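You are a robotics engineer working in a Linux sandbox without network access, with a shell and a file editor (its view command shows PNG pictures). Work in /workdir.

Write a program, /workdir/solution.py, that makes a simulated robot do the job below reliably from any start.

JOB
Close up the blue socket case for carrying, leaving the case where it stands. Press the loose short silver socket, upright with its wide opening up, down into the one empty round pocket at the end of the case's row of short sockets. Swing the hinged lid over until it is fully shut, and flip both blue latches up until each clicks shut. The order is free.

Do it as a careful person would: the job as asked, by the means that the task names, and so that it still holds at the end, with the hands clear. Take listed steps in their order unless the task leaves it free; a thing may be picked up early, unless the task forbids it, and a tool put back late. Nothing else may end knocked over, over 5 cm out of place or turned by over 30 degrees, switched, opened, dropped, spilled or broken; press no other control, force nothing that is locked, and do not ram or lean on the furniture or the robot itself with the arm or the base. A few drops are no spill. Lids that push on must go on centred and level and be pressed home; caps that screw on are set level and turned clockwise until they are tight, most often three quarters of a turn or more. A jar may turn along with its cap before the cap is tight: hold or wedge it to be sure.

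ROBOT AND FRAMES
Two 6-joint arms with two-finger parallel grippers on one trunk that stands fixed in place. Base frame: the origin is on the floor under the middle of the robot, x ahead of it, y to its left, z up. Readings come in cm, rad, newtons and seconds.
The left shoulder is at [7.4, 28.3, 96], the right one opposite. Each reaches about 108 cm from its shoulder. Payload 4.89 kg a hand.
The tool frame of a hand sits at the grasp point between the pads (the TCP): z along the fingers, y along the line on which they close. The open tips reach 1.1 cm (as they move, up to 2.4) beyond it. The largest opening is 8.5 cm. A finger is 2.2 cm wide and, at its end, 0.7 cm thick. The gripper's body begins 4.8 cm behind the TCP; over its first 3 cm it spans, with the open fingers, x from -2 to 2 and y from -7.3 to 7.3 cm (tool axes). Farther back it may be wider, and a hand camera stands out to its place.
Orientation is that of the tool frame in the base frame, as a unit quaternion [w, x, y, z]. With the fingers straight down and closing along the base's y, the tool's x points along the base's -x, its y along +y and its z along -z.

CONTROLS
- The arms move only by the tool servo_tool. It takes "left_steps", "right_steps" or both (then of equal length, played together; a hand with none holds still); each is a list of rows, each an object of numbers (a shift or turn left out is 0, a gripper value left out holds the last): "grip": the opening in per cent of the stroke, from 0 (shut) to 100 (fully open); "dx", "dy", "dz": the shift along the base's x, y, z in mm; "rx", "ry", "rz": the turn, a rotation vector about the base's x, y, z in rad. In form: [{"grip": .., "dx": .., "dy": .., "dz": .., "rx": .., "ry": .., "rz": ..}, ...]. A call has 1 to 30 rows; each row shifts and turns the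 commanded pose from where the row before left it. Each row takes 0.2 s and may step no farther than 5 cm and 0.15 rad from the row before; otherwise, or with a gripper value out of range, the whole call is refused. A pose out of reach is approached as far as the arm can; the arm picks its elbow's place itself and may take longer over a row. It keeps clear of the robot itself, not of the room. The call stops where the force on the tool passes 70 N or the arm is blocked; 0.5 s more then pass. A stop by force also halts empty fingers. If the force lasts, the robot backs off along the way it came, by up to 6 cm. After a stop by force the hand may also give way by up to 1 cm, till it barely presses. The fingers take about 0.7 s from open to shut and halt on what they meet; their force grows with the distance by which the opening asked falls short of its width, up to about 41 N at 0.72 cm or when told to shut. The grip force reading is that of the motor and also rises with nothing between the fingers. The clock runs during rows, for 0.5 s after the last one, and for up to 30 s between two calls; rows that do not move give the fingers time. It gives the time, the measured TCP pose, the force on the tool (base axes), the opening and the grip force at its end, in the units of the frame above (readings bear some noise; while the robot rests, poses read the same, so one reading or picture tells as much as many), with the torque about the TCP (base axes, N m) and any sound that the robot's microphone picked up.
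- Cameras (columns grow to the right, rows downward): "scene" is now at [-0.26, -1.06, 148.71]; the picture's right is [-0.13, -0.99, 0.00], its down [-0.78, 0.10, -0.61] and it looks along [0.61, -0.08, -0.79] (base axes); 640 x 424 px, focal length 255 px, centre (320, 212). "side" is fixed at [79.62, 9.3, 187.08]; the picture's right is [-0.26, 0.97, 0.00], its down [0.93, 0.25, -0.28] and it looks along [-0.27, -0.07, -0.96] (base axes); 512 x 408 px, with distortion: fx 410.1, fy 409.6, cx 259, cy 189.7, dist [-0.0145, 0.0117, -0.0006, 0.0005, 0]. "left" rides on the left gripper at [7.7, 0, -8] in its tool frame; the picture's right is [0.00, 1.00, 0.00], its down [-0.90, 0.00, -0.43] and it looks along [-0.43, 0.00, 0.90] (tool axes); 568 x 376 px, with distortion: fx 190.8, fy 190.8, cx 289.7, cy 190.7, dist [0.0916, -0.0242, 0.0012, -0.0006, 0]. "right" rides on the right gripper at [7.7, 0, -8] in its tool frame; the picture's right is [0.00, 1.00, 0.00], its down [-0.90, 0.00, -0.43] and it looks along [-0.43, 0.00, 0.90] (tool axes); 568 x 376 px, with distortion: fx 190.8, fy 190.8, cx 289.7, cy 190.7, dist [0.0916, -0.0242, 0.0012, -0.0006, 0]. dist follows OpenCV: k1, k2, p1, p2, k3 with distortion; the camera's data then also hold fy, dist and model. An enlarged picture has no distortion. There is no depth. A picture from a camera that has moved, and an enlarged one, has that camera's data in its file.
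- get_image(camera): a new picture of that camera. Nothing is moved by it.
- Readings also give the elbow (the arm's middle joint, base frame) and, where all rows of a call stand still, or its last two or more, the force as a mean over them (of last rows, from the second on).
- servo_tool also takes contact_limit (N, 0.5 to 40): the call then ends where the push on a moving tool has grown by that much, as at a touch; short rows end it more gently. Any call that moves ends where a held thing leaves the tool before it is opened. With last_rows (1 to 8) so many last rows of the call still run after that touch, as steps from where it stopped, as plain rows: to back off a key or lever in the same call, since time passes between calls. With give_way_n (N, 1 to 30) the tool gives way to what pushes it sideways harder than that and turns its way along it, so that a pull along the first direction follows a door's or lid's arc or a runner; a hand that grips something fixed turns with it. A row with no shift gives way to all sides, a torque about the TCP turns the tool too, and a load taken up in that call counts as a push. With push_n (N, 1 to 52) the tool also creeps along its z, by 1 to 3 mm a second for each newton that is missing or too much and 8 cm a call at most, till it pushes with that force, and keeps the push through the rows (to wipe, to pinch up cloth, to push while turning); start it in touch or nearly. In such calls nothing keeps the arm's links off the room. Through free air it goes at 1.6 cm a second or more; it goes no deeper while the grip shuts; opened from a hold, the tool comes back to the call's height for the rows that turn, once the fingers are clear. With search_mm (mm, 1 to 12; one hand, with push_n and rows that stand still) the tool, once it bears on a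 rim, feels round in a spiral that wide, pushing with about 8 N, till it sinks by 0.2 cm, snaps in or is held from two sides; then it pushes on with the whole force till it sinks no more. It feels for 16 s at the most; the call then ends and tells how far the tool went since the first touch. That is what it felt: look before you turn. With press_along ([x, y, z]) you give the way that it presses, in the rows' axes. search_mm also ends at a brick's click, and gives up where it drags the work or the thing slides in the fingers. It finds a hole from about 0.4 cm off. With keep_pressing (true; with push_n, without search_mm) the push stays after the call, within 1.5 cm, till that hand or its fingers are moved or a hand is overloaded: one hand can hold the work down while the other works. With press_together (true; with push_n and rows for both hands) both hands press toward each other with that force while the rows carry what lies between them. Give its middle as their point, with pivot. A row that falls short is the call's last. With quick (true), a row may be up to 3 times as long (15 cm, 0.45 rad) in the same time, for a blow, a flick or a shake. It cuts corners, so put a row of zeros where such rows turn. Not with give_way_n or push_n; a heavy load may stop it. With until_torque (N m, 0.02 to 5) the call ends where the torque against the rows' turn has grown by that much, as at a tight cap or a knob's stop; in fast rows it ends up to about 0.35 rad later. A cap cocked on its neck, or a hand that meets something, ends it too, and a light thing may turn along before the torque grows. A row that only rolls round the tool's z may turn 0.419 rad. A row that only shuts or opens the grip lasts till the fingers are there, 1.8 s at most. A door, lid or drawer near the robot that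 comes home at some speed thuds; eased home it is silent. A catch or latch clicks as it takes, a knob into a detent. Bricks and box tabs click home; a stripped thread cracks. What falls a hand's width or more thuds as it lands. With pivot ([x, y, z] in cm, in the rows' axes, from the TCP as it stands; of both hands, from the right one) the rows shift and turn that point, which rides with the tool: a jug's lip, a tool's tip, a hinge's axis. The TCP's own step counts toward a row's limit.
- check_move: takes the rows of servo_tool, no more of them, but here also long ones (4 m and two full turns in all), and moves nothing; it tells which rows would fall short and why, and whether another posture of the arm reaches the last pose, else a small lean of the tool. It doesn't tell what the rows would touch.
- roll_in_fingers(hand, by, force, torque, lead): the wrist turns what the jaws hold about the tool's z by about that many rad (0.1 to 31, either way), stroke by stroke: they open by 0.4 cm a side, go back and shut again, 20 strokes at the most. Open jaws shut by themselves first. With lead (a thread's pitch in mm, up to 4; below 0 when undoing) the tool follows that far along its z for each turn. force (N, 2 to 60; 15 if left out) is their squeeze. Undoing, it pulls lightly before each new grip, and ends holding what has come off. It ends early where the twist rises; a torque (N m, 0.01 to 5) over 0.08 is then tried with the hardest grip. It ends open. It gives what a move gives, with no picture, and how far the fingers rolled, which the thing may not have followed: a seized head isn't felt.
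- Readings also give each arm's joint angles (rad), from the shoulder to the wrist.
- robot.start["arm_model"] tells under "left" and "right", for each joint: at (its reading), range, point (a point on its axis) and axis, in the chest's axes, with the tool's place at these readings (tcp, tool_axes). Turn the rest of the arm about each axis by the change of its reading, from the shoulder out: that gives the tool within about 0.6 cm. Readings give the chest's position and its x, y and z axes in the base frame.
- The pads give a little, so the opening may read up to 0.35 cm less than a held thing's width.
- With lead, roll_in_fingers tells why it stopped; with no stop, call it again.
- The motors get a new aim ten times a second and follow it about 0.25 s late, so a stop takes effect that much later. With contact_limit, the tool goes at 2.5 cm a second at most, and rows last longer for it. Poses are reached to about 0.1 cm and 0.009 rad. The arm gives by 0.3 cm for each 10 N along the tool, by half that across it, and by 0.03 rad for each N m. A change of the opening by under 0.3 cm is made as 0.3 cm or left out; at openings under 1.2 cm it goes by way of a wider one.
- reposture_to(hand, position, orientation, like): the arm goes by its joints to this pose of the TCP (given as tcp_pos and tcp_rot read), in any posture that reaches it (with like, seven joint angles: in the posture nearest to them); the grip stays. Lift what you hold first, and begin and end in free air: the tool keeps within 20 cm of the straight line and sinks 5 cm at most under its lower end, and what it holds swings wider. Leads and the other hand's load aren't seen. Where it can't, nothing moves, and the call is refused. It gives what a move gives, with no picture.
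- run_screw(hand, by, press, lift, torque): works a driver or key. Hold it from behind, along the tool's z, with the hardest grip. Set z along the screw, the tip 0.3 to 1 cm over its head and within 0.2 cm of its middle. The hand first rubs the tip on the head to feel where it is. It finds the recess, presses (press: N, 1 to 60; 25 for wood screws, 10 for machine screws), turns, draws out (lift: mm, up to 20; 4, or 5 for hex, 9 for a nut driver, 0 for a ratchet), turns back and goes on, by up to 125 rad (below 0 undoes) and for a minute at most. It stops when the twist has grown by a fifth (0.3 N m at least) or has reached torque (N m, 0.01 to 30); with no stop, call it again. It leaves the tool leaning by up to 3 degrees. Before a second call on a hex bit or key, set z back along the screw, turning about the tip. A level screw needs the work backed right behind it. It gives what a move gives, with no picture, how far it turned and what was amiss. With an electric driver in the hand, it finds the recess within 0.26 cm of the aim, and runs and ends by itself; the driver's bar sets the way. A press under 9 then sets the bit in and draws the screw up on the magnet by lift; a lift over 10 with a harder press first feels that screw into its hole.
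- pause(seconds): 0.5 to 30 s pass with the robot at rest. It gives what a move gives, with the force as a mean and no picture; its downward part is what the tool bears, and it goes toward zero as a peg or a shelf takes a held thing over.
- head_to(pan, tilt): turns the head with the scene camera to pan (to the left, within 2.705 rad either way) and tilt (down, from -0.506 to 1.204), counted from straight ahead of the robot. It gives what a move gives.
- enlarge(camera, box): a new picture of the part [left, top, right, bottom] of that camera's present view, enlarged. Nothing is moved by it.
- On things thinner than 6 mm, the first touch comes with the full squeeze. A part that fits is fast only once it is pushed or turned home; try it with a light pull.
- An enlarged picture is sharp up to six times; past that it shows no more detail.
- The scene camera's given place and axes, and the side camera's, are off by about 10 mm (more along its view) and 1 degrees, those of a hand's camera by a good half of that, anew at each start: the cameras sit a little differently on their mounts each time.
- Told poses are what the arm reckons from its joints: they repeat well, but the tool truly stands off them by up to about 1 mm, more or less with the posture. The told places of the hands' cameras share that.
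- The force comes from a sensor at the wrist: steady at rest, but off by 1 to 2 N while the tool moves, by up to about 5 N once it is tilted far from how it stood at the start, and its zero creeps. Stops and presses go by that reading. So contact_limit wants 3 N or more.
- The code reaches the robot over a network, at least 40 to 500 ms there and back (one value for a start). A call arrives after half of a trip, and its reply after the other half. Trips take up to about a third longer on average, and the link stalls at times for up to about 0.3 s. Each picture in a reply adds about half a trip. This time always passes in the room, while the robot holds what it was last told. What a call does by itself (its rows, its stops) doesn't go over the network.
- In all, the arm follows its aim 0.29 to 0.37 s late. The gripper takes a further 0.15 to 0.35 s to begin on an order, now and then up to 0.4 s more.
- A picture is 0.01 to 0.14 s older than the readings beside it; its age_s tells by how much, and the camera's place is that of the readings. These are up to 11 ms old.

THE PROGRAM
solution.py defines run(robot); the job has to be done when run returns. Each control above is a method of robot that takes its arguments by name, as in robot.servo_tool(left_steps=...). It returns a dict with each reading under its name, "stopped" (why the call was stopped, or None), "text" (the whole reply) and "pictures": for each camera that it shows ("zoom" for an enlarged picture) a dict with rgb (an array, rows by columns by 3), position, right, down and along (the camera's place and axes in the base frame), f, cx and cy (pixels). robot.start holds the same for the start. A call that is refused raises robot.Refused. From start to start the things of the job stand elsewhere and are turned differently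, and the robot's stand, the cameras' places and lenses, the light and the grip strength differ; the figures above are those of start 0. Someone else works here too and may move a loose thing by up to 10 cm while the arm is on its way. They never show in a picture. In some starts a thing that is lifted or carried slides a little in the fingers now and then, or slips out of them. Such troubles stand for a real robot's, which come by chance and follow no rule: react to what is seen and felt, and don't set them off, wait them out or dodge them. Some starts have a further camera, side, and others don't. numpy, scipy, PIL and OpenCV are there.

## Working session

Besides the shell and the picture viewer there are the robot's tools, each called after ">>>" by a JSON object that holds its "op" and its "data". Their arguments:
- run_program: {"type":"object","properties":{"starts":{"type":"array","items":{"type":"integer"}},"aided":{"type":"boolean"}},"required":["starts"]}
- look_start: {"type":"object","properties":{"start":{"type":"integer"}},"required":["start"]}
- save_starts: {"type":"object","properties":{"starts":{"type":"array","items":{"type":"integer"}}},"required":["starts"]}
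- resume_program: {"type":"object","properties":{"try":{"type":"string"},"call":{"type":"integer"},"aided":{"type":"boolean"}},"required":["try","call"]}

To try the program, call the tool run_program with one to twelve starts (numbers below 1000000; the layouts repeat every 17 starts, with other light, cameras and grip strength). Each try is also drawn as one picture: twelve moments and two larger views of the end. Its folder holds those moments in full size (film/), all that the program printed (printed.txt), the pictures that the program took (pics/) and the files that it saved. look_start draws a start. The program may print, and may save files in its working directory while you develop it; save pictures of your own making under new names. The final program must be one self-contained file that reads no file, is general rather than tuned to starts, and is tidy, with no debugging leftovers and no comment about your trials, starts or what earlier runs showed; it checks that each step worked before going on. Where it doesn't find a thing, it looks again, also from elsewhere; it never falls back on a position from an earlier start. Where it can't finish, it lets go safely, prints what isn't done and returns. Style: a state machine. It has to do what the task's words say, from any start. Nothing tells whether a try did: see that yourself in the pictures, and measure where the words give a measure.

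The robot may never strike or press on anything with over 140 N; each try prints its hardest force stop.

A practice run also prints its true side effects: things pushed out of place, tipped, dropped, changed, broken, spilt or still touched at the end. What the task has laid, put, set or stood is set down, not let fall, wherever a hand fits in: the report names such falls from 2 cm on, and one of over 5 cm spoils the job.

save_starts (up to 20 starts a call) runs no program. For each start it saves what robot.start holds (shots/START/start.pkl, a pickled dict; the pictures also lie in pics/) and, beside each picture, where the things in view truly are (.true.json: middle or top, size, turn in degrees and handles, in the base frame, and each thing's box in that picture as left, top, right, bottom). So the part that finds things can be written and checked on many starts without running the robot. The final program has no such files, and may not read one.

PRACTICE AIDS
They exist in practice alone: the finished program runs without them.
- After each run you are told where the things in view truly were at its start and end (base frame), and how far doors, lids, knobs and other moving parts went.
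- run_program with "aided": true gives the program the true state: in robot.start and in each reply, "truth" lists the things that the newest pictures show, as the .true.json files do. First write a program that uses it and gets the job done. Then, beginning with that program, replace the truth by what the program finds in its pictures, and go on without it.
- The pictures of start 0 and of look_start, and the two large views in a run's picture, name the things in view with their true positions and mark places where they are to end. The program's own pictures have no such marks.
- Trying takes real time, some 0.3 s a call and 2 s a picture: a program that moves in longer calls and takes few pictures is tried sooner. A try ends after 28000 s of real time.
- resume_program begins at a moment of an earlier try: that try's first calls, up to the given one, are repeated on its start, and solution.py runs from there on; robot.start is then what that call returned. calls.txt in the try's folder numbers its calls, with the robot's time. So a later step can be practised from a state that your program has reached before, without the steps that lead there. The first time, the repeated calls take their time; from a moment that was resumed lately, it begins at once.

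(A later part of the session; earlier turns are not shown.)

```bash
cd /workdir && cat src/c_case.py src/d_socket.py src/e_arm.py
```

```text
# ---------------------------------------------------------------- seeing the case

TRAY_EDGES = np.concatenate([box_edges(box, TRAY_FLOOR) for box in TRAY_RECESSES + TRAY_SLOTS]
                            + [circle_edges(at_height(POCKET, TRAY_FLOOR), POCKET_RADIUS, 40)], axis=1)
LID_EDGES = np.concatenate([box_edges(box, -LID_LINING) for box in LID_RECESSES], axis=1)
SHUT_OUTLINE = box_edges(np.outer(CASE_HALF_SIZE, (-1, 1)).ravel(), SHUT_HEIGHT - 0.4, corner=1.5)
SHUT_EDGES = SHUT_OUTLINE[:, SHUT_OUTLINE[1, :, 0] > -0.5] * [[[1]], [[-1]]]  # all but the front, facing inward
TRAY_CORNERS = corners(*CASE_HALF_SIZE, TRAY_FLOOR)


def case_pattern(step, shut):
    """The case's blueness from above, with a margin of bench round it."""
    x, y, _ = level_grid(np.add(CASE_HALF_SIZE, 1.6), step / 3).transpose(2, 0, 1)
    pattern = ((np.abs(x) < CASE_HALF_SIZE[0]) & (np.abs(y) < CASE_HALF_SIZE[1])).astype(np.float32)
    if not shut:
        pattern[(x > CASE_HALF_SIZE[0]) & (np.abs(y) < CASE_HALF_SIZE[1])] = 0.8
        for x0, x1, y0, y1 in TRAY_RECESSES + TRAY_SLOTS:
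            pattern[(x > x0) & (x < x1) & (y > y0) & (y < y1)] = 0.25
        pattern[(np.abs(x - POCKET[0]) < 1.1) & (np.abs(y) < 12.0)] = 0.45
    return cv2.GaussianBlur(pattern, (0, 0), 2.0)[::3, ::3]


def match_case(view, guess, reach, rises, yaws, step, shut=False):
    """The case's pose and score where its pattern fits best: within reach of a guess, risen and turned from it."""
    pattern = case_pattern(step, shut)
    image = view.smooth(view.blue, guess.place, 0.5 * step)
    top = Z * (SHUT_HEIGHT if shut else TRAY_FLOOR)
    grid = level_grid(np.add(CASE_HALF_SIZE, reach + 2), step) + top
    rows, columns = np.array(pattern.shape) // 2
    best = (guess, -1.0)
    for rise, yaw in product(rises, yaws):
        trial = guess @ Pose(rise * Z, turn(Z, yaw))
        points = trial.point(grid)
        scores = cv2.matchTemplate(view.sample(image, points), pattern, cv2.TM_CCOEFF_NORMED)
        middles = points[rows:rows + scores.shape[0], columns:columns + scores.shape[1]]
        scores[~view.sees(middles, 20)] = -1
        at = np.unravel_index(np.argmax(scores), scores.shape)
        if scores[at] > best[1]:
            best = (Pose(middles[at] - top, trial.axes), float(scores[at]))
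    return best


def fit_tray(view, case, leeway):
    return fit_edges(view, view.blue, TRAY_EDGES, case, leeway, (0.8, 0.6, 0.4, 0.3, 0.2, 0.2))


def fit_pocket(view, case):
    """The case's pose from a close view of the pocket and the recesses round it."""
    pivot = Pose(at_height(POCKET, TRAY_FLOOR))
    model = pivot.inverse().edges(TRAY_EDGES)
    fitted, support = fit_edges(view, view.blue, model, case @ pivot, (0.3, 0.3, 0.1, 0, 0, 0.005), (0.35, 0.2, 0.12))
    return fitted @ pivot.inverse(), support


def fit_shut_case(view, case):
    return fit_edges(view, view.blue, SHUT_EDGES, case, (1, 1, 0, 0, 0, 0.05), (0.8, 0.6, 0.6))


def fit_mount(sightings):
    """The hand camera's mount and the case's pose, from (view, pose of the case as that view has it) pairs.

    Also gives how far the sightings then still disagree.
    """
    def level(values):
        return Pose(values[:3], turn(Z, values[3]))

    def errors(values):
        return np.ravel([(view.told.nudged(values[4:]) @ view.camera.inverse() @ seen).point(TRAY_CORNERS)
                         - level(values).point(TRAY_CORNERS) for view, seen in sightings])

    def residuals(values):
        return np.concatenate([errors(values) / 0.1, values[4:] / [0.6, 0.6, 1.5, 0.01, 0.01, 0.01]])

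    first = sightings[0][1]
    values = least_squares(residuals, [*first.place, first.yaw, *np.zeros(6)]).x
    return values[4:], level(values), np.sqrt(np.mean(errors(values) ** 2))


def gauge_lid(view, case):
    """The open lid's angle, and the share of its recesses' edges that agree."""
    def lid(angle):
        return case @ Pose(HINGE, turn(Y, angle - np.pi))

    def contrast(angle):
        points, normals = lid(angle).edges(LID_EDGES)
        sides = view.sample(view.blue, points[:, None] + np.array([-0.25, 0.25])[:, None] * normals[:, None])
        return np.mean(np.tanh((sides[:, 1] - sides[:, 0]) / 20) * view.sees(points))

    rough = max(np.radians(np.arange(80, 183)), key=contrast)
    fitted, support = fit_edges(view, view.blue, LID_EDGES, lid(rough), (0.05, 0.1, 0.05, 0, 0.05, 0), (0.4, 0.3))
    return rough + turn_between(lid(rough).axes, fitted.axes) @ case.axes[:, 1], support


def gauge_latch(view, case, pivot):
    """How much of a latch is seen standing out from the shut case's front: 0 for none, 1 for an open one."""
    def blueness(middle, half_size):
        return np.median(view.sample(view.blue, case.point(middle + level_grid(half_size, 0.1))))

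    beside = np.mean([blueness(pivot + [-1.8, side, 1.0], (0.4, 0.5)) for side in (-3.0, 3.0)])
    lid = blueness(np.array([0, 0, SHUT_HEIGHT]), (2, 6))
    return (blueness(pivot + [-1.5, 0, 1.0], (0.25, 0.6)) - beside) / max(lid - beside, 1.0)


# ---------------------------------------------------------------- seeing the socket

RIM_EDGES = circle_edges(MOUTH, MOUTH_RADIUS, 42)
HEX_EDGES = polygon_edges(MOUTH, HEX_APOTHEM, 6)
BASE_EDGES = circle_edges(-MOUTH, BASE_RADIUS, 36)
DRIVE_EDGES = polygon_edges(-MOUTH, DRIVE_APOTHEM, 4)
GROOVE_EDGES = circle_edges(GROOVE, SOCKET_RADIUS, 72)


def postures(tilts, yaws=(0,), rolls=(0,)):
    return [turn(Z, yaw) @ turn(Y, tilt) @ turn(Z, roll)
            for tilt, yaw, roll in product(np.radians(tilts), np.radians(yaws), np.radians(rolls))]


UPRIGHT = postures([0], rolls=range(0, 60, 10))
INVERTED = postures([180], rolls=range(0, 90, 15))
TOPPLED = INVERTED + postures([83], range(0, 360, 10))
RESTING = UPRIGHT + INVERTED + postures([80, 86], range(0, 360, 6))
ASKEW = postures([20, 40, 140, 160], range(0, 360, 20), (0, 20, 40)) + postures([55, 68, 96, 115], range(0, 360, 10))


def socket_lines(eye):
    """The socket's edges and its dark groove as they show from a point of its own frame, as points and tangents."""
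    def shown(ring, whole=False):
        points, normals = ring[:, whole | (np.sum(unit(eye - ring[0]) * ring[1], axis=1) > 0.15)]
        return np.array([points, np.cross(Z, normals)])

    facing, sideways = unit(eye)[2], np.cross(Z, unit(eye))
    edges = [shown(RIM_EDGES, facing > 0.1), shown(BASE_EDGES, facing < -0.1)]
    if abs(facing) > 0.6:
        edges.append(shown(HEX_EDGES if facing > 0 else DRIVE_EDGES, True))
    edges += [[[side * radius * unit(sideways) + z * Z], [Z]] for low, high, radius in SOCKET_BANDS for side in (-1, 1)
              for z in np.linspace(low + 0.1, high - 0.1, int(7 * np.linalg.norm(sideways)))]
    return np.concatenate(edges, axis=1), shown(GROOVE_EDGES)


def line_stencil(view, socket, lines, step):
    """Lines of the socket as they fall on the level plane through its middle: each cell has its normal, squared."""
    def cast(local):
        return view.cast(socket.point(local), socket.place[2]) - socket.place

    points = cast(lines[0])
    normals = unit(cast(lines[0] + 0.01 * lines[1]) - points) @ [1j, -1, 0]
    cells = np.round(points[:, :2] / step).astype(int)
    half = np.abs(cells).max(initial=0)
    stencil = np.zeros((2 * half + 1,) * 2, np.complex64)
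    np.add.at(stencil, tuple(cells.T + half), normals ** 2)
    return stencil


def line_features(flat):
    """For each pixel the squared normal of the sharp edge and of the thin dark line through it, each at most 1."""
    def slope(values):
        along_x, along_y = np.gradient(values)
        return along_x + 1j * along_y

    rise = slope(cv2.GaussianBlur(flat, (0, 0), 0.8) - cv2.GaussianBlur(flat, (0, 0), 3.0))
    bend = slope(rise)
    return np.array([rise ** 2 / (abs(rise) ** 2 + 3 ** 2), bend / np.sqrt(abs(bend) ** 2 + abs(rise) ** 2 + 10 ** 2)])


def match_socket(view, middle, reach, step, choices):
    """The socket's pose and score where, in one of the chosen postures, it fits best level with a point."""
    margin = round(2.5 / step)
    grid = middle + level_grid((reach + margin * step,) * 2, step)
    features = line_features(view.sample(view.smooth(view.grey, middle, 0.3 * step), grid)) * view.sees(grid)
    inner = np.s_[margin:-margin, margin:-margin]
    best = (None, -1.0)
    for axes in choices:
        socket = Pose(middle, axes)
        kinds = socket_lines(socket.local(view.camera.place))
        stencils = [line_stencil(view, socket, lines, step) for lines in kinds]
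        scores = sum(cv2.filter2D(part(feature), -1, part(stencil))[inner]
                     for feature, stencil in zip(features, stencils) for part in (np.real, np.imag))
        scores /= sum(len(lines[0]) for lines in kinds)
        at = np.unravel_index(np.argmax(scores), scores.shape)
        if scores[at] > best[1]:
            best = (Pose(grid[inner][at], axes), float(scores[at]))
    return best


def scan_sockets(view, middle, choices):
    """The best (socket, score) pair of each tile in view round a point, best first."""
    tiles = middle + level_grid((20, 20), 5).reshape(-1, 3)
    found = [match_socket(view, tile, 2.6, 0.1, choices) for tile in tiles[view.sees(tiles, -20)]]
    return sorted(found, key=lambda pair: -pair[1])


def fit_mouth(view, socket, depth, tilt):
    """The socket's pose from the edges of its mouth, and the share of them that agree."""
    mouth = Pose(MOUTH)
    model = mouth.inverse().edges(np.concatenate([RIM_EDGES, HEX_EDGES], axis=1))
    leeway = (0.5, 0.5, depth, tilt, tilt, 1.0)
    fitted, support = fit_edges(view, view.grey, model, socket @ mouth, leeway, (0.18, 0.14, 0.1, 0.08), signed=False)
    return fitted @ mouth.inverse(), support


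# ---------------------------------------------------------------- the arms

def tool_axes(yaw=0.0, pitch=0.0, roll=0.0):
    """Fingers down, then pitched to point ahead, rolled to point left and turned about the vertical."""
    return turn(Z, yaw) @ turn(X, roll) @ turn(Y, -pitch) @ FINGERS_DOWN


def tip_reach(opening):
    """How far the fingertips, which swing on links, stand beyond the TCP."""
    return np.sqrt(5.715 ** 2 - max(opening / 2 - 0.5, 0) ** 2) - 3.335


def corner_drop(axes, opening):
    """How far the lowest corner of leaning fingertips lies under their middle."""
    return np.abs(axes[2, :2]) @ [FINGER_HALF_WIDTH, opening / 2 + FINGER_THICKNESS]


def hand_outline(opening):
    """Points on the fingertips, the knuckles, the body and the camera, in the tool frame."""
    return np.vstack([corners(FINGER_HALF_WIDTH, opening / 2 + FINGER_THICKNESS, tip_reach(opening)),
                      corners(FINGER_HALF_WIDTH, opening / 2 + 2.5, -1.5), corners(2, 7.3, -4.8),
                      corners(2, 3, -6.5) + 7.7 * X])


def tips_at(point, axes, opening):
    """The tool's pose that has the middle of the fingertips' ends at a point."""
    return Pose(point - tip_reach(opening) * axes[:, 2], axes)


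class Arm:
    """One arm with its hand camera. A move gives False where it was stopped."""

    def __init__(self, robot, side):
        self.robot, self.side, self.reading = robot, side, robot.start
        self.shoulder = np.add(robot.start["chest position"], robot.start["arm_model"][side]["point"][0])
        self.lens = View(robot.start["pictures"][side])
        self.lens_pose = self.pose.inverse() @ self.lens.told
        self.mount = np.zeros(6)
        self.clicks = 0

    @property
    def pose(self):
        rotation = Rotation.from_quat(np.roll(self.reading[self.side + "_tcp_rot"], -1))
        return Pose(self.reading[self.side + "_tcp_pos"], rotation.as_matrix())

    @property
    def opening(self):
        return self.reading[self.side + "_opening"]

    @property
    def tip_height(self):
        """The height of the fingertips' lowest corner."""
        return self.pose.point(tip_reach(self.opening) * Z)[2] - corner_drop(self.pose.axes, self.opening)

    def play(self, rows, **options):
        for first in range(0, len(rows), 30):
            self.reading = self.robot.servo_tool(**{self.side + "_steps": rows[first:first + 30]}, **options)
            self.clicks += sum(line.count("click") for line in self.reading["text"].splitlines() if "heard" in line)
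            if self.reading["stopped"]:
                return False
        return True

    def move(self, *poses, opening=None, pace=4.0, **options):
        """Go through poses in straight lines, at most pace cm a row."""
        grip = {} if opening is None else {"grip": 100 * opening / STROKE}
        rows = []
        for last, pose in zip((self.pose, *poses), poses):
            shift, swing = pose.place - last.place, turn_between(last.axes, pose.axes)
            count = int(np.ceil(max(np.linalg.norm(shift) / pace, np.linalg.norm(swing) / 0.12)))
            step = np.concatenate([10 * shift, swing]) / max(count, 1)
            rows += [dict(zip(("dx", "dy", "dz", "rx", "ry", "rz"), step.tolist()), **grip)] * count
        return self.play(rows or [grip], **options)

    def travel(self, pose, ceiling, **options):
        """Go to a pose, crossing over no lower than the ceiling."""
        start, end = (each.shifted(Z * max(ceiling - each.place[2], 0)) for each in (self.pose, pose))
        return self.move(start, end, pose, **options)

    def grip(self, opening):
        return self.play([{"grip": 100 * opening / STROKE}])

    def reaches(self, point):
        return gap(point, self.shoulder) < UPRIGHT_REACH + 17

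    def reaching_pitch(self, point):
        return np.arcsin(np.clip((gap(point, self.shoulder) - UPRIGHT_REACH) / 22, 0, 0.6))

    def reaching_axes(self, *points):
        """Fingers down, leaning away from the shoulder as much as it takes to reach all the points."""
        farthest = max(points, key=self.reaching_pitch)
        away, pitch = farthest - self.shoulder, self.reaching_pitch(farthest)
        return tool_axes(np.arctan2(away[1], away[0]) if pitch else 0.0, pitch)

    def viewpoint(self, target, distance, axes):
        """The pose from which the camera has the target in clear view ahead of the fingers."""
        return Pose(target - axes @ (distance * unit(np.array([-0.14, 0, 1])) + self.lens_pose.place), axes)

    def look(self, points):
        """An enlarged view round the points."""
        self.lens.camera = (self.pose @ self.lens_pose).nudged(self.mount)
        pixels = np.clip(self.lens.project(points), 0, self.lens.size)
        half = self.lens.size / 2 * max(*np.ptp(pixels, axis=0) / self.lens.size, 1 / 6)
        middle = np.clip((pixels.min(axis=0) + pixels.max(axis=0)) / 2, half, self.lens.size - half)
        box = np.concatenate([middle - half, middle + half]).round().astype(int).tolist()
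        return View(self.robot.enlarge(camera=self.side, box=box)["pictures"]["zoom"], self.mount)
```

```bash
cd /workdir && cat src/f_job.py
```

```text
# ---------------------------------------------------------------- the job

CASE_ASPECTS = [(0.2, 0.3, 0), (0.3, 0.75, 0), (1.4, 0.15, -0.6), (0, 0.2, 0.6)]  # yaw, pitch, roll
SEARCH_PARTS = [(15, -27), (15, -48), (26, -34), (2, -27), (8, 0)]  # in the case frame
SEARCH_HALF_SIZE = (16, 24)
SOCKET_SCORE = 0.48
FREE_SPOT = np.array([7, -33, SOCKET_HALF_HEIGHT])
TRAY_TOP = SEATED[2] + SOCKET_HALF_HEIGHT + 0.15  # just clear of all that stands in the tray
LID_SLOPE = 0.8
PICK_OPENING, PRESS_OPENING = 5.2, 1.3
GRASP_DEPTH = 1.1
CARRY_HEIGHT, CARRY_PACE = 1.5, 1.5
RIGHTING_PITCHES = np.radians([32, -48])  # less toward the camera's side, which would meet the bench


class State(Enum):
    FIND_CASE = auto()
    FIND_SOCKET = auto()
    FETCH_SOCKET = auto()
    PICK_SOCKET = auto()
    PLACE_SOCKET = auto()
    PRESS_SOCKET = auto()
    SHUT_LID = auto()
    INSPECT = auto()
    CLOSE_LATCHES = auto()
    DONE = auto()
    GIVE_UP = auto()


VISIT_LIMITS = {State.FIND_CASE: 5, State.FIND_SOCKET: 20, State.FETCH_SOCKET: 12, State.PICK_SOCKET: 12, State.PLACE_SOCKET: 8,
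                State.PRESS_SOCKET: 5, State.SHUT_LID: 4, State.INSPECT: 8, State.CLOSE_LATCHES: 3}


class Job:
    """Each state is the method of its name; it checks its own work and gives the next state."""

    def __init__(self, robot):
        self.robot = robot
        self.left, self.right = Arm(robot, "left"), Arm(robot, "right")
        self.case = None
        self.socket = None
        self.held = None
        self.first_views = {}
        self.seated = self.shut = False
        self.open_latches = list(LATCH_PIVOTS)

    def run(self):
        state, visits = State.FIND_CASE, Counter()
        while state not in (State.DONE, State.GIVE_UP):
            visits[state] += 1
            try:
                state = getattr(self, state.name.lower())() if visits[state] <= VISIT_LIMITS[state] else State.GIVE_UP
            except self.robot.Refused as refusal:
                print("A move was refused:", refusal)
                state = State.GIVE_UP
        self.withdraw()
        self.report()

    # ------------------------------------------------------------ shared moves

    @property
    def bench(self):
        return self.case.place[2]

    @property
    def ceiling(self):
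        """A height at which the hand clears the open lid."""
        return self.bench + 17 if self.case else 110

    def park(self, arm):
        arm.travel(Pose(arm.shoulder + [34, 0, 22], FINGERS_DOWN), self.ceiling)

    def view_case(self, aspect, distance, margin):
        axes = self.case.axes @ tool_axes(*aspect)
        self.right.travel(self.right.viewpoint(self.case.point([1, 0, TRAY_FLOOR]), distance, axes), self.ceiling)
        return self.right.look(self.case.point(corners(*np.add(CASE_HALF_SIZE, margin), TRAY_FLOOR)))

    def withdraw(self):
        if self.held:
            self.set_down(self.right.pose.axes)
        self.park(self.left)
        self.park(self.right)

    def report(self):
        undone = ([] if self.seated else ["seating the socket"]) + ([] if self.shut else ["shutting the lid"])
        undone += [f"closing the {side} latch" for side in self.open_latches]
        print("Not done: " + ", ".join(undone) + "." if undone else "The socket is seated and the case is latched.")

    # ------------------------------------------------------------ the case

    def find_case(self):
        """Spot the case with the head, then measure it and the hand camera's mount from several sides."""
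        self.park(self.left)
        self.park(self.right)
        for pan in (0.0, 0.6, -0.6):
            self.robot.head_to(pan=pan, tilt=0.8)
            view = View(self.robot.get_image(camera="scene")["pictures"]["scene"])
            ahead = Pose(turn(Z, pan) @ [75, 0, 80])
            rough, score = match_case(view, ahead, 40, np.arange(-14, 15, 4), np.radians(np.arange(-40, 41, 8)), 0.6)
            if score > 0.55 and self.measure_case(rough):
                return State.SHUT_LID if self.seated else State.FIND_SOCKET
        return State.FIND_CASE

    def measure_case(self, rough):
        self.case, sightings = rough, []
        for aspect in CASE_ASPECTS:
            view = self.view_case(aspect, 27, margin=1 if sightings else 4)
            guess, _ = match_case(view, self.case, 6, np.arange(-6, 7), np.radians(np.arange(-8, 9, 2)), 0.25)
            seen, support = fit_tray(view, guess, (1, 1, 1, 0.03, 0.03, 0.03))
            if support < 0.75:
                return False
            sightings.append((view, seen))
            self.right.mount, self.case, spread = fit_mount(sightings)
        return spread < 0.1

    def find_tray_again(self, view):
        guess, _ = match_case(view, self.case, 11, [0], np.radians(np.arange(-30, 31, 2)), 0.25)
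        case, support = fit_tray(view, guess, (1, 1, 0, 0, 0, 0.05))
        if support > 0.7:
            self.case = case
        return support > 0.7

    def case_clearance(self, points):
        """How far the nearest of the points stands beside or above the tray and the lid that slopes up behind it."""
        x, y, z = self.case.local(points).T
        beside = [np.abs(y) - CASE_HALF_SIZE[1], -x - CASE_HALF_SIZE[0], x - HINGE[0] - 2 * CASE_HALF_SIZE[0]]
        return np.min(np.max([*beside, z - HINGE[2] - np.maximum(x - HINGE[0], 0) * LID_SLOPE], axis=0))

    def over_case(self, point):
        return self.case_clearance(at_height(point, self.bench)) < 0

    # ------------------------------------------------------------ finding the socket

    def find_socket(self):
        """Search the bench part by part, and look closely at what is like the socket or has changed."""
        arm = self.right
        for part in SEARCH_PARTS:
            middle = self.case.point([*part, SOCKET_HALF_HEIGHT])
            axes = tool_axes(self.case.yaw, max(arm.reaching_pitch(middle + 6 * X), 0.1))
            arm.travel(arm.viewpoint(middle, 34, axes), self.ceiling, opening=STROKE)
            view = arm.look(middle + corners(*SEARCH_HALF_SIZE))
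            for spot in self.clues(view, self.first_views.setdefault(part, view), middle):
                if self.examine(spot):
                    return self.socket_task()
        return State.FIND_SOCKET

    def clues(self, view, first_view, middle):
        matches = scan_sockets(view, middle, RESTING if self.socket else UPRIGHT)
        spots = [socket.place for socket, score in matches if score > 0.45 and not self.over_case(socket.place)][:3]
        for spot in changed_spots(first_view, view, middle, SEARCH_HALF_SIZE)[:3]:
            raised = view.cast(spot, self.bench + TRAY_TOP)
            spots.append(raised if self.over_case(raised) else spot)
        if self.socket:
            spots.sort(key=lambda spot: gap(spot, self.socket.place))
        return [spot for k, spot in enumerate(spots)
                if self.right.reaches(spot) and all(gap(spot, other) > 1 for other in spots[:k])]

    def examine(self, spot):
        """Look down on a spot, and take the socket's pose if it is there in any posture."""
        arm = self.right
        arm.travel(arm.viewpoint(spot, 26, arm.reaching_axes(spot + 3 * X)), self.ceiling)
        view = arm.look(spot + corners(4, 4))
        heights = (SEATED[2], 2.9, 3.7) if self.over_case(spot) else (SOCKET_HALF_HEIGHT,)
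        socket, score = max((match_socket(view, view.cast(spot, self.bench + height), 1.8, 0.06, TUMBLED)
                             for height in heights), key=lambda match: match[1])
        if score > SOCKET_SCORE:
            self.socket = socket
        return score > SOCKET_SCORE

    def socket_task(self):
        """The state that deals with the socket as it stands or lies."""
        upright = self.socket.z[2] > 0.9
        if upright and gap(self.socket.place, self.case.point(POCKET)) < 0.5:
            return State.PRESS_SOCKET
        if upright and not self.over_case(self.socket.place) and self.room(self.mouth_grasp()) > 0.5:
            return State.PICK_SOCKET
        return State.FETCH_SOCKET

    def see_socket(self, reach):
        """Look for the standing socket where it is thought to be, and update that. Gives how far off it was."""
        view = self.right.look(self.socket.place + corners(reach + 1, reach + 1))
        guess, _ = match_socket(view, self.socket.place, reach, 0.06, UPRIGHT)
        socket, support = fit_mouth(view, guess, depth=0.1, tilt=0)
        if support < 0.65:
            return np.inf
        offset, self.socket = gap(socket.place, self.socket.place), socket
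        return offset

    # ------------------------------------------------------------ holding the socket

    def room(self, grasp):
        return self.case_clearance(grasp.point(hand_outline(PICK_OPENING)))

    def mouth_grasp(self):
        """The grasp on the standing socket's upper part that reaches the pocket too."""
        axes = self.right.reaching_axes(self.socket.place, self.case.point(POCKET))
        depth = GRASP_DEPTH - 0.7 * corner_drop(axes, 0)
        return tips_at(self.socket.place + MOUTH - depth * Z, axes, 2 * SOCKET_RADIUS)

    def body_grasp(self, axes, aside=0.0):
        """The grasp through the socket's middle, as deep as what it rests on allows."""
        floor = self.bench + (TRAY_TOP if self.over_case(self.socket.place) else 0.5)
        middle = self.socket.place + aside * axes[:, 0]
        beyond = (floor + corner_drop(axes, PICK_OPENING) - middle[2]) / axes[2, 2]
        return tips_at(middle + beyond * axes[:, 2], axes, 2 * SOCKET_RADIUS)

    def holds_socket(self):
        return 1.5 * SOCKET_RADIUS < self.right.opening < 3 * SOCKET_RADIUS

    def holding_pose(self, middle, axes):
        """The tool's pose that has the held socket's middle at a point."""
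        return Pose(middle - axes @ self.held.place, axes)

    def upright_pose(self, foot):
        """The tool's pose that has the held socket upright with its foot at a point."""
        pose = self.right.pose
        return self.holding_pose(foot + MOUTH, turn(np.cross((pose @ self.held).z, Z)) @ pose.axes)

    def let_go(self, opening=PICK_OPENING):
        self.right.grip(opening)
        self.socket, self.held = self.right.pose @ self.held, None
        return State.FIND_SOCKET

    def set_down(self, axes):
        """Carry the socket to the free spot, turn the hand to the axes there and let go at the touch of the bench."""
        arm, spot = self.right, self.case.point(FREE_SPOT)
        start = (arm.pose @ self.held).place + CARRY_HEIGHT * Z
        way = [(start, arm.pose.axes), (at_height(spot, start[2]), arm.pose.axes), (spot + CARRY_HEIGHT * Z, axes)]
        arm.move(*(self.holding_pose(*stop) for stop in way), pace=CARRY_PACE)
        if self.holds_socket():
            arm.move(self.holding_pose(spot - Z, axes), pace=0.3, contact_limit=4)
        return self.let_go()

    def righting_plan(self):
        """A grasp that leans toward the toppled socket's mouth, and the hand's axes that then stand it up."""
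        mouth = self.socket.z if self.socket.z[2] > -0.9 else self.case.axes[:, 1]
        yaw = np.arctan2(mouth[1], mouth[0]) % np.pi - np.pi
        first, last = (tool_axes(yaw, pitch) for pitch in RIGHTING_PITCHES[::1 if mouth[1] > 0 else -1])
        return self.body_grasp(first), last

    def fetching_plan(self):
        """A grasp from above that has room and meets the socket squarely, and the hand's axes that lay it sideways."""
        def merit(choice):
            roll, aside = choice
            grasp = self.body_grasp(axes @ turn(Z, roll), aside)
            skew = np.interp(abs(grasp.axes[:, 1] @ self.socket.z), [0, 0.7, 1], [0, 0.6, 0.2])
            return min(self.room(grasp), 0.5) - skew - 0.2 * abs(aside) - 0.02 * abs(roll)

        axes = self.right.reaching_axes(self.socket.place)
        roll, aside = max(product(np.radians(np.arange(-90, 91, 10)), (0, -0.5, 0.5)), key=merit)
        grasp, (x, y, z) = self.body_grasp(axes @ turn(Z, roll), aside), self.socket.z
        swing = -np.arctan2(y, x) % np.pi - np.pi / 2 if abs(z) < 0.8 else 0.0
        return grasp, turn(Z, swing) @ grasp.axes

    def fetch_socket(self):
        """Bring a toppled or hemmed-in socket to the free spot; one that lies ready there is turned upright."""
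        arm, (ahead, _, up) = self.right, self.socket.z
        ready = gap(self.socket.place, self.case.point(FREE_SPOT)) < 4 and abs(ahead) < 0.4 and up < 0.5
        grasp, last_axes = self.righting_plan() if ready else self.fetching_plan()
        arm.travel(grasp.shifted(-4 * grasp.z), self.ceiling, opening=PICK_OPENING)
        arm.move(grasp, contact_limit=5)
        if np.linalg.norm(arm.pose.place - grasp.place) > 0.8:
            return State.FIND_SOCKET
        arm.grip(0)
        self.held = arm.pose.inverse() @ self.socket
        return self.set_down(last_axes) if self.holds_socket() else self.let_go()

    # ------------------------------------------------------------ seating the socket

    def pick_socket(self):
        """Take the standing socket, looking at it once more before each step."""
        arm, grasp = self.right, self.mouth_grasp()
        arm.travel(grasp.shifted(-6 * grasp.z), self.ceiling, opening=PICK_OPENING)
        offset = self.see_socket(3)
        if offset > 1.5:
            return State.FIND_SOCKET if offset == np.inf else self.socket_task()
        grasp = self.mouth_grasp()
        arm.move(grasp.shifted(-2.5 * grasp.z))
        if not arm.move(grasp, contact_limit=6) or self.see_socket(2) > 0.5:
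            return State.PICK_SOCKET
        arm.move(self.mouth_grasp())
        arm.grip(0)
        if not self.holds_socket() or self.see_socket(2) > 1:
            arm.grip(PICK_OPENING)
            return State.FIND_SOCKET
        self.held = arm.pose.inverse() @ self.socket
        return State.PLACE_SOCKET

    def see_held_socket(self, view):
        """Measure the socket's seat in the fingers anew, since it may have slid."""
        expected = self.right.pose @ self.held
        guesses = expected, match_socket(view, expected.place, 1.5, 0.06, [expected.axes])[0]
        socket, support = max((fit_mouth(view, guess, 0.5, 0.2) for guess in guesses), key=lambda fit: fit[1])
        if support > 0.7:
            self.held = self.right.pose.inverse() @ socket
        return support > 0.7

    def place_socket(self):
        """Carry the socket to the pocket, line the two up in one picture and let it in."""
        arm, pick_axes = self.right, self.right.pose.axes
        start = at_height(self.case.local((arm.pose @ self.held).place), CARRY_HEIGHT)
        over = at_height(POCKET, HINGE[2] + 0.4)
        beside = np.array([POCKET[0], -CASE_HALF_SIZE[1] - 4, CARRY_HEIGHT])
        way = [start, beside, at_height(beside, over[2]), over]
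        arm.move(*(self.upright_pose(self.case.point(foot)) for foot in way), pace=CARRY_PACE)
        if not self.holds_socket():
            return self.let_go()
        view = arm.look(self.case.point(over + corners(4.5, 4.5) - X))
        case, support = fit_pocket(view, self.case)
        if support < 0.4:
            self.set_down(pick_axes)
            return State.FIND_CASE
        if not self.see_held_socket(view) or not self.insert_socket(case.point(POCKET)):
            return self.set_down(pick_axes) if self.holds_socket() else self.let_go()
        self.let_go(2 * SOCKET_RADIUS + 0.9)
        return State.PRESS_SOCKET

    def insert_socket(self, pocket):
        """Lower the socket into the pocket till the fingertips near its neighbours; feel for it if it meets the rim."""
        arm = self.right
        arm.move(self.upright_pose(at_height(pocket, self.bench + TRAY_FLOOR + 0.4)))
        sink = arm.tip_height - self.bench - TRAY_TOP
        inside = self.upright_pose(at_height(pocket, (arm.pose @ self.held).point(-MOUTH)[2] - sink))
        if self.holds_socket() and not arm.move(inside, pace=0.3, contact_limit=4) and self.holds_socket():
            arm.play([{}] * 3, push_n=6, search_mm=5, press_along=[0, 0, -1])
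            if arm.pose.place[2] > inside.place[2] + 0.2:
                return False
            arm.move(Pose(at_height(arm.pose.place, inside.place[2]), inside.axes))
        return self.holds_socket()

    def press_socket(self):
        """Press on the socket's rim with the fingertips, then check its height and see that it stands in the pocket."""
        arm, rim = self.right, self.case.point(SEATED + MOUTH)
        axes = arm.reaching_axes(rim)
        arm.travel(tips_at(rim + 2.5 * Z, axes, PRESS_OPENING), rim[2] + 5)
        arm.grip(PRESS_OPENING)
        arm.move(tips_at(rim - 0.9 * Z, axes, PRESS_OPENING), pace=0.25, contact_limit=12)
        height = arm.tip_height - rim[2]
        arm.move(tips_at(rim + 5 * Z, axes, PRESS_OPENING))
        arm.grip(PICK_OPENING)
        self.socket = Pose(self.case.point(SEATED))
        self.seated = self.see_socket(2) < 0.4 and abs(height) < 0.4
        if not self.seated:
            return State.FIND_SOCKET
        self.case = self.case.shifted(height * Z)
        return State.SHUT_LID

    # ------------------------------------------------------------ the lid

    def fork_pose(self, angle, opening, side, depth):
        """The open fingers astride the lid's right edge, depth cm in; the outer (side 1) or inner (-1) one touches."""
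        degrees = np.degrees(angle)
        outward, normal = turn(Y, angle) @ -X, turn(Y, angle) @ Z
        along = unit(np.array([np.interp(degrees, [60, 110], [0, 0.1]), 1,
                               -np.interp(degrees, [10, 60, 110], [1, 0.5, 0.45])]))
        across = unit(normal - (normal @ along) * along)
        edge = HINGE - CASE_HALF_SIZE[1] * Y + 12.5 * outward + (LID_OUTSIDE + 0.2 if side > 0 else LID_INSIDE) * normal
        axes = np.array([np.cross(along, across), -across, along]).T
        return self.case @ tips_at(edge + depth * along - side * opening / 2 * across, axes, opening)

    def shut_lid(self):
        """Lift the lid by its edge, catch it as it tips over, and let it down on one finger."""
        arm = self.right
        view = self.view_case((1.4, 0.5), 27, margin=6)
        if not self.find_tray_again(view):
            return State.INSPECT
        angle, support = gauge_lid(view, self.case)
        if support < 0.5:
            return State.SHUT_LID
        astride = self.fork_pose(angle + 0.06, 5.5, 1, 2.5)
        aside = astride.shifted(self.case.axes @ [0, -5, 0])
        arm.move(aside.shifted(self.case.axes @ [-4, -1, 8]), aside, opening=5.5)
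        if not arm.move(astride, contact_limit=5):
            arm.move(aside)
            return State.SHUT_LID
        arm.move(*(self.fork_pose(a, 5.5, 1, 2.5) for a in np.linspace(angle + 0.04, np.radians(104), 14)))
        arm.grip(3.7)
        arm.move(*(self.fork_pose(a, 3.7, -1, 2.2) for a in np.radians(np.linspace(95, 65, 10))))
        arm.grip(7)
        arm.move(*(self.fork_pose(np.radians(a), 7, -1, np.interp(a, [7, 50], [1.1, 2.2])) for a in np.linspace(55, 7, 16)))
        seam = self.fork_pose(0, 7, -1, 0)
        arm.move(seam.shifted(self.case.axes @ [0, 0.8, 0.5]))
        arm.move(*(seam.shifted(self.case.axes @ [0, d, d - 0.32]) for d in np.linspace(0.75, -0.3, 28)))
        arm.move(seam.shifted(self.case.axes @ [0, -8, 4]))
        return State.INSPECT

    def inspect(self):
        """See from above whether the lid is down and which latches stand out."""
        view = self.view_case((0.1, 0.27), 31, margin=5)
        guess, _ = match_case(view, self.case, 11, [0], np.radians(np.arange(-30, 31, 2)), 0.25, shut=True)
        case, support = fit_shut_case(view, guess)
        self.shut = support > 0.7
        if not self.shut:
            return State.SHUT_LID if self.find_tray_again(view) else State.FIND_CASE
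        if np.abs(case.point(TRAY_CORNERS) - self.case.point(TRAY_CORNERS)).max() > 0.5:
            self.case = case
        self.open_latches = [side for side, pivot in LATCH_PIVOTS.items()
                             if side in self.open_latches or gauge_latch(view, self.case, pivot) > 0.4]
        return State.CLOSE_LATCHES if self.open_latches else State.DONE

    # ------------------------------------------------------------ the latches

    def close_latches(self):
        """Hold the lid down with the right hand while the left flips the latches up."""
        arm, top = self.right, self.case.point([2, -3, SHUT_HEIGHT])
        axes = tool_axes(self.case.yaw + 0.8, 0.35)
        arm.travel(tips_at(top + 2.5 * Z, axes, 0), self.ceiling, opening=0)
        arm.move(tips_at(top - 0.5 * Z, axes, 0), pace=0.25, contact_limit=4)
        arm.play([{}] * 3, push_n=12, press_along=[0, 0, -1], keep_pressing=True)
        self.shut = abs(arm.tip_height - top[2]) < 0.4
        if self.shut:
            self.open_latches = [side for side in self.open_latches if not self.flip_latch(LATCH_PIVOTS[side])]
            self.park(self.left)
        arm.move(arm.pose.shifted(5 * Z))
        arm.grip(STROKE)
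        return State.INSPECT

    def flip_latch(self, pivot):
        """Swing a latch up with the upper edge of the shut fingertips and push it until it clicks."""
        arm, axes = self.left, tool_axes(0, np.radians(50))

        def touching(degrees, radius, ahead=0.0, above=0.0):
            edge = pivot + radius * turn(Y, -np.radians(degrees)) @ Z + [ahead, 0, above]
            return self.case @ tips_at(edge + FINGER_HALF_WIDTH * axes[:, 0], axes, 0)

        clicks = arm.clicks
        arm.travel(touching(130, 3.3, ahead=-4), self.bench + 6, opening=0)
        if arm.move(touching(130, 3.3), *(touching(a, 2.5) for a in range(110, 29, -10)), contact_limit=8):
            for ahead in np.arange(0.3, 1.6, 0.2):
                if arm.clicks > clicks or not arm.move(touching(30, 2.5, ahead), contact_limit=10):
                    break
        arm.move(arm.pose.shifted(self.case.axes @ [-4, 0, 0]))
        return arm.clicks > clicks


def run(robot):
    Job(robot).run()
```

```bash
cd /workdir && cat dev.py x2.py x3.py lg.py off.py; ls; ls tries 2>/dev/null | tail -20
```

```text
# ==== DEV
import sys, pickle, time as _time
np.set_printoptions(precision=2, suppress=True, linewidth=200)
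_log = open('log.txt', 'w', buffering=1)
def L(*a): print(*a, file=_log)
class Spy:
    def __init__(s, robot):
        s.r = robot; s.Refused = robot.Refused; s.start = dict(robot.start); s.n = 0; s.truth = {}; s.last = dict(robot.start)
        if 'scene' not in s.start.get('pictures', {}):
            s.start['pictures'] = {c: robot.get_image(camera=c)['pictures'][c] for c in ('left', 'right', 'scene')}
            if 'arm_model' not in s.start: s.start['arm_model'] = pickle.load(open('/workdir/shots/0/start.pkl', 'rb'))['arm_model']
    def __getattr__(s, name):
        def call(**k):
            o = getattr(s.r, name)(**k); s.n += 1; s.last.update(o)
            who = [f.f_code.co_name for f, _ in __import__('traceback').walk_stack(sys._getframe()) if f.f_code.co_name not in ('call', 'grip', 'play', 'travel', 'move', 'run', 'look', 'wrapped', '<module>')][0]
            if name == 'servo_tool':
                h = 'left' if 'left_steps' in k else 'right'
                L(s.n, who, h[0], 't%.0f' % o['time_s'], o[h + '_tcp_pos'], 'F', o[h + '_contact_force'], 'op', o[h + '_opening'], o[h + '_finger_force'], (o['stopped'] or '')[:90])
                for l in o['text'].split('\n'):
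                    if not l.startswith(('time_s', 'left_', 'right_', 'chest', 'head', 'left j', 'right j', 'stopped')): L('    >>', l[:200])
            for cam, pic in o.get('pictures', {}).items():
                pickle.dump(dict(pic=pic, who=who, read={a: b for a, b in s.last.items() if a not in ('pictures', 'arm_model')}), open('p%03d.pkl' % s.n, 'wb'))
                T = {t['name']: t for t in o.get('truth', [])}; s.truth.update(T)
                L(s.n, who, 'PIC', [t.get('now', (t.get('centre'), t.get('tilt'))) for n, t in sorted(T.items()) if n in ('19 mm socket', 'socket case', 'socket case lid') or 'latch' in n])
            return o
        return call
def _short(v):
    if isinstance(v, Pose): return 'P(%s yaw %.1f up %s)' % (v.place, np.degrees(v.yaw), v.z[:2] if v.z[2] > .99 else v.z)
    if isinstance(v, (tuple, list)): return '(' + ', '.join(_short(a) for a in v[:3]) + ')'
    if isinstance(v, (float, np.floating)): return '%.3f' % v
    if isinstance(v, np.ndarray): return np.array2string(v, precision=3)
    return str(v)
_depth = [0]
def _watch(f):
    def wrapped(*a, **k):
        t = _time.process_time(); _depth[0] += 1; v = f(*a, **k); _depth[0] -= 1
        if not _depth[0]: L('   =', f.__name__, _short(v), '%.1fs' % (_time.process_time() - t))
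        return v
    return wrapped
for _n in list(globals()):
    if _n.startswith(('fit_', 'match_', 'gauge_', 'scan_', 'changed_')) and _n != 'fit_edges': globals()[_n] = _watch(globals()[_n])
for _s in State:
    if hasattr(Job, _s.name.lower()):
        def _st(f):
            def wrapped(self):
                L('##', f.__name__); return f(self)
            return wrapped
        setattr(Job, _s.name.lower(), _st(getattr(Job, _s.name.lower())))
def run(robot):
    spy = Spy(robot); job = Job(spy)
    if 'dev_main' in globals(): return dev_main(job, spy)
    job.run(); robot.head_to(pan=2.0, tilt=-0.4); robot.get_image(camera='scene'); robot.get_image(camera='right')
def restore(job, run):
    import re
    log = open(f'/workdir/runs/{run}/log.txt').read()
    m = re.findall(r'fit_mount \(\[([^\]]*)\], P\(\[([^\]]*)\] yaw (\S+)', log)[-1]
    job.right.mount = np.array([float(x) for x in m[0].split()]); job.case = Pose([float(x) for x in m[1].split()], turn(Z, np.radians(float(m[2]))))
def finish(job, spy):
    spy.r.head_to(pan=2.0, tilt=-0.4); spy.r.get_image(camera='scene'); spy.r.get_image(camera='right')
def dev_main(job, spy):
    arm = job.right; arm.play([{}]); job.left.play([{}])
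    restore(job, '020_start13' if arm.pose.place[0] > 80 else '020_start11')
    job.socket = Pose(arm.pose.point(2 * Z))
    job.find_case = lambda: State.FIND_SOCKET
    job.shut_lid = lambda: State.DONE
    job.run(); finish(job, spy)
import sys,re
# brief log: states, pictures with the socket's truth, fits, stops, sounds, grips
for l in open(sys.argv[1]+'/log.txt'):
    l=l.rstrip()
    if 'PIC' in l: l=re.sub(r'\), (80\.\d|0\.0|147|\().*',')',l)
    elif re.match(r'\d',l) and 'stopped' not in l and '-a' not in sys.argv: continue
    l=l.replace(' up [0. 0.]','').replace('stopped in row','ST').replace('(right hand): ','')
    print(re.sub(' +',' ',l)[:190])
import pickle,glob,json,time,sys,re
exec(''.join(open(f).read() for f in sorted(glob.glob('/workdir/src/[a-d]_*.py'))))
np.set_printoptions(precision=2,suppress=True,linewidth=170)
def load(d,n): return pickle.load(open(f'{d}/{n}.pkl','rb'))
def true(s):
    th={}
    for f in glob.glob(f'/workdir/shots/{s%17}/pics/*.true.json'):
        for t in json.load(open(f))['things']: th[t['name']]=t
    return th
RUNS=[(s,f'/workdir/runs/008_start{s}') for s in (0,1)]+[(s,f'/workdir/runs/010_start{s}') for s in (2,3,4,5,6,7,8,9,10,13)]
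def calib(d):
    log=open(d+'/log.txt').read()
    m=re.findall(r'fit_mount \(\[([^\]]*)\], P\(\[([^\]]*)\] yaw (\S+)',log)[-1]
    return np.array([float(x) for x in m[0].split()]), Pose([float(x) for x in m[1].split()],turn(Z,np.radians(float(m[2]))))
def truth_at(d,n):
    m=re.search(r'^%d \w+ PIC \[\(\[([^\]]*)\], (\d+)'%n,open(d+'/log.txt').read(),re.M)
    return (np.array([float(x) for x in m.group(1).split(',')]),int(m.group(2))) if m else (None,None)
def desc(s): return '%s tilt %3.0f az %4.0f'%(s.place,np.degrees(np.arccos(np.clip(s.z[2],-1,1))),np.degrees(np.arctan2(s.z[1],s.z[0])))
def draw(pic,v,s,size=220):
    rgb=np.ascontiguousarray(pic['rgb']); r=int(2.6/v.pixel_size(s.place)); c=v.project(s.place); k=size/(2*r)
    M=np.array([[k,0,size/2-k*c[0]],[0,k,size/2-k*c[1]]]); im=cv2.warpAffine(rgb,M,(size,size))
    for q in v.project(s.point(np.concatenate(socket_lines(s.local(v.camera.place)),axis=1)[0])): cv2.circle(im,tuple((M@[*q,1]).round().astype(int)),0,(255,0,0),-1)
    return im
cal.pkl
cal2.pkl
cal_run.py
collect.py
dev.py
kin.py
lg.py
lib.py
log.txt
mont.py
off.py
pics
pk.py
rect.py
runs
shots
solution.py
src
src_v1
start0
summ.py
t1.py
t10.py
t11.py
t12.py
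t13.py
t14.py
t15.py
t16.py
t17.py
t18.py
t19.py
t2.py
t20.py
t3.py
t4.py
t5.py
t6.py
t7.py
t8.py
t9.py
tmp
x1.py
x2.py
x3.py
```

```bash
cd /workdir && cat t17.py t18.py t20.py | head -150
```

```text
from off import *
from multiprocessing import Pool
cv2.setNumThreads(1)
D=[('runs/024_start11','runs/020_start11',n) for n in (6,16,26,36,60,70,80,90,100,46)]+[('runs/025_start13','runs/020_start13',n) for n in (6,16,26)]+[('runs/021_start13','runs/020_start13',3),('runs/022_start11','runs/020_start11',3)]
CL=[('runs/020_start11',)*2+(37,),('runs/020_start11',)*2+(41,),('runs/020_start13',)*2+(27,),('runs/020_start13',)*2+(31,)]
SET=UPRIGHT+postures(np.radians([80,86]),range(0,360,6))+postures([np.pi], rolls=range(0, 90, 15))+postures(np.radians([20,40,60,100,120,150]),range(0,360,30))
def prep(a):
    d,src,n=a; mount,case=calib(src); v=View(load(d,'p%03d'%n)['pic'],mount); z=case.place[2]+1.3; p,_=truth_at(d,n)
    if a in CL: mid=v.cast(v.camera.point([(284-v.centre[0])/v.focal,(188-v.centre[1])/v.focal,1]),z)
    else: mid=at_height(p,z)+[.3,-.2,0]
    step=0.06; margin=round(2.5/step); grid=mid+level_grid((1.8+margin*step,)*2,step)
    flat=v.sample(v.smooth(v.grey,mid,0.3*step),grid); st=[]
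    for ax in SET:
        s=Pose(mid,ax); k=socket_lines(s.local(v.camera.place)); st.append(([line_stencil(v,s,l,step) for l in k],[len(l[0]) for l in k]))
    return flat,v.sees(grid),st,grid[margin:-margin,margin:-margin],p,margin
def ev(a):
    i,kw=a; flat,seen,st,grid,p,m=PRE[i]; BL=kw.get('BL',0.8); HP=kw.get('HP',0); K=kw.get('K',3); K2=kw.get('K2',3); gw=kw.get('gw',1)
    f=cv2.GaussianBlur(flat,(0,0),BL)
    if HP: f=f-cv2.GaussianBlur(flat,(0,0),HP)
    rise=slope(f); bend=slope(rise)
    F=np.array([rise**2/(abs(rise)**2+K*K),bend/np.sqrt(abs(bend)**2+K2*K2+kw.get('R',0)*abs(rise)**2)])*seen
    parts=[[np.ascontiguousarray(q(x)) for q in (np.real,np.imag)] for x in F]; res=[]
    for ax,(S,N) in zip(SET,st):
        sc=sum(w*cv2.filter2D(pp,-1,q(s))[m:-m,m:-m] for w,P,s in zip((1,gw),parts,S) for pp,q in zip(P,(np.real,np.imag)))/(N[0]+gw*N[1])
        at=np.unravel_index(np.argmax(sc),sc.shape); res.append((sc[at],grid[at],ax[:,2]))
    res.sort(key=lambda r:-r[0])
    if i>=len(D): return res[0][0],0
    good=[r for r in res if gap(r[1],p)<0.25][0]
    return good[0],[r for r in res if r[2]@good[2]<0.8][0][0]
PRE=[prep(a) for a in D+CL]
if __name__=='__main__':
  with Pool(2) as P:
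    for kw in eval(sys.argv[1]):
        r=np.array(P.map(ev,[(i,kw) for i in range(len(PRE))])); n=len(D)
        print(kw,'min true %.2f  min margin %.2f  mean margin %.2f clutter %.2f'%(r[:n,0].min(),(r[:n,0]-r[:n,1]).min(),(r[:n,0]-r[:n,1]).mean(),r[n:,0].max()))
        if len(sys.argv)>2: print(r.T)
from off import *
from multiprocessing import Pool
cv2.setNumThreads(1)
def ex(a):
    d,src,n=a; mount,case=calib(src); v=View(load(d,'p%03d'%n)['pic'],mount); p,_=truth_at(d,n); mid=at_height(p,case.place[2]+1.3)+[.3,-.2,0]
    return ' | '.join('%s %.2f'%(desc(s),sc) for s,sc in (match_socket(v,mid,1.8,.06,c) for c in (UPRIGHT,INVERTED,RESTING[12:],ASKEW)))
def wide(a):
    d,src,n,C=a; mount,case=calib(src); v=View(load(d,'p%03d'%n)['pic'],mount); p,_=truth_at(d,n); z=case.place[2]+1.3
    r=scan_sockets(v,v.cast(v.camera.point([(284-v.centre[0])/v.focal,(188-v.centre[1])/v.focal,1]),z),globals()[C])
    return '%s %d T %.2f F %.2f'%(d,n,max([sc for s,sc in r if gap(s.place,p)<.7]+[0]),max([sc for s,sc in r if gap(s.place,p)>3 and abs(case.local(s.place)[1])>13.5]+[0]))
if __name__=='__main__':
  with Pool(2) as P:
    print(*P.map(ex,[('runs/024_start11','runs/020_start11',46),('runs/025_start13','runs/020_start13',26)]),sep='\n')
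    print(*P.map(wide,[(d,d,14,'UPRIGHT') for d in sorted(glob.glob('runs/019*')+glob.glob('runs/020*'))]+[('runs/024_start11','runs/020_start11',n,'TOPPLED') for n in (4,14,24)]+[('runs/025_start13','runs/020_start13',n,'TOPPLED') for n in (4,14)]+[('runs/020_start11',)*2+(n,'UPRIGHT') for n in (31,35)]),sep='\n')
from off import *
from PIL import Image
ims=[]
def cmap(before, after, middle, half_size,B=0.15):
    def detail(view):
        flat = np.log(view.sample(view.smooth(view.grey, middle, B), grid) + 30)
        return flat - cv2.GaussianBlur(flat, (0, 0), 2 / step)
    step = 0.15
    grid = middle + level_grid(half_size, step)
    a,b=detail(after),detail(before)
    change = np.abs(a-b) * (before.sees(grid) & after.sees(grid))
    change = cv2.GaussianBlur(change, (0, 0), 0.8 / step)
    peaks = (change >= cv2.dilate(change, np.ones((41, 41))))
    o=np.argsort(-change[peaks])[:5]
    return change,grid[peaks][o],change[peaks][o]
for d,src,ns in (('runs/024_start11','runs/020_start11',(14,24,44,58)),('runs/025_start13','runs/020_start13',(14,24))):
    mount,case=calib(src); v0=View(load(d,'p004')['pic'],mount)
    for n in ns:
        v=View(load(d,'p%03d'%n)['pic'],mount); c,g,s=cmap(v0,v,case.point([15,-27,1.3]),(16,24))
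        print(truth_at(d,n)[0],'med %.3f'%np.median(c),[(tuple(a[:2].round(1).tolist()),round(float(b),3)) for a,b in zip(g,s)]); ims.append(np.clip(c*2000,0,255).astype(np.uint8))
Image.fromarray(np.vstack([np.hstack(ims[:3]),np.hstack(ims[3:])])).save('tmp/a.png')
```

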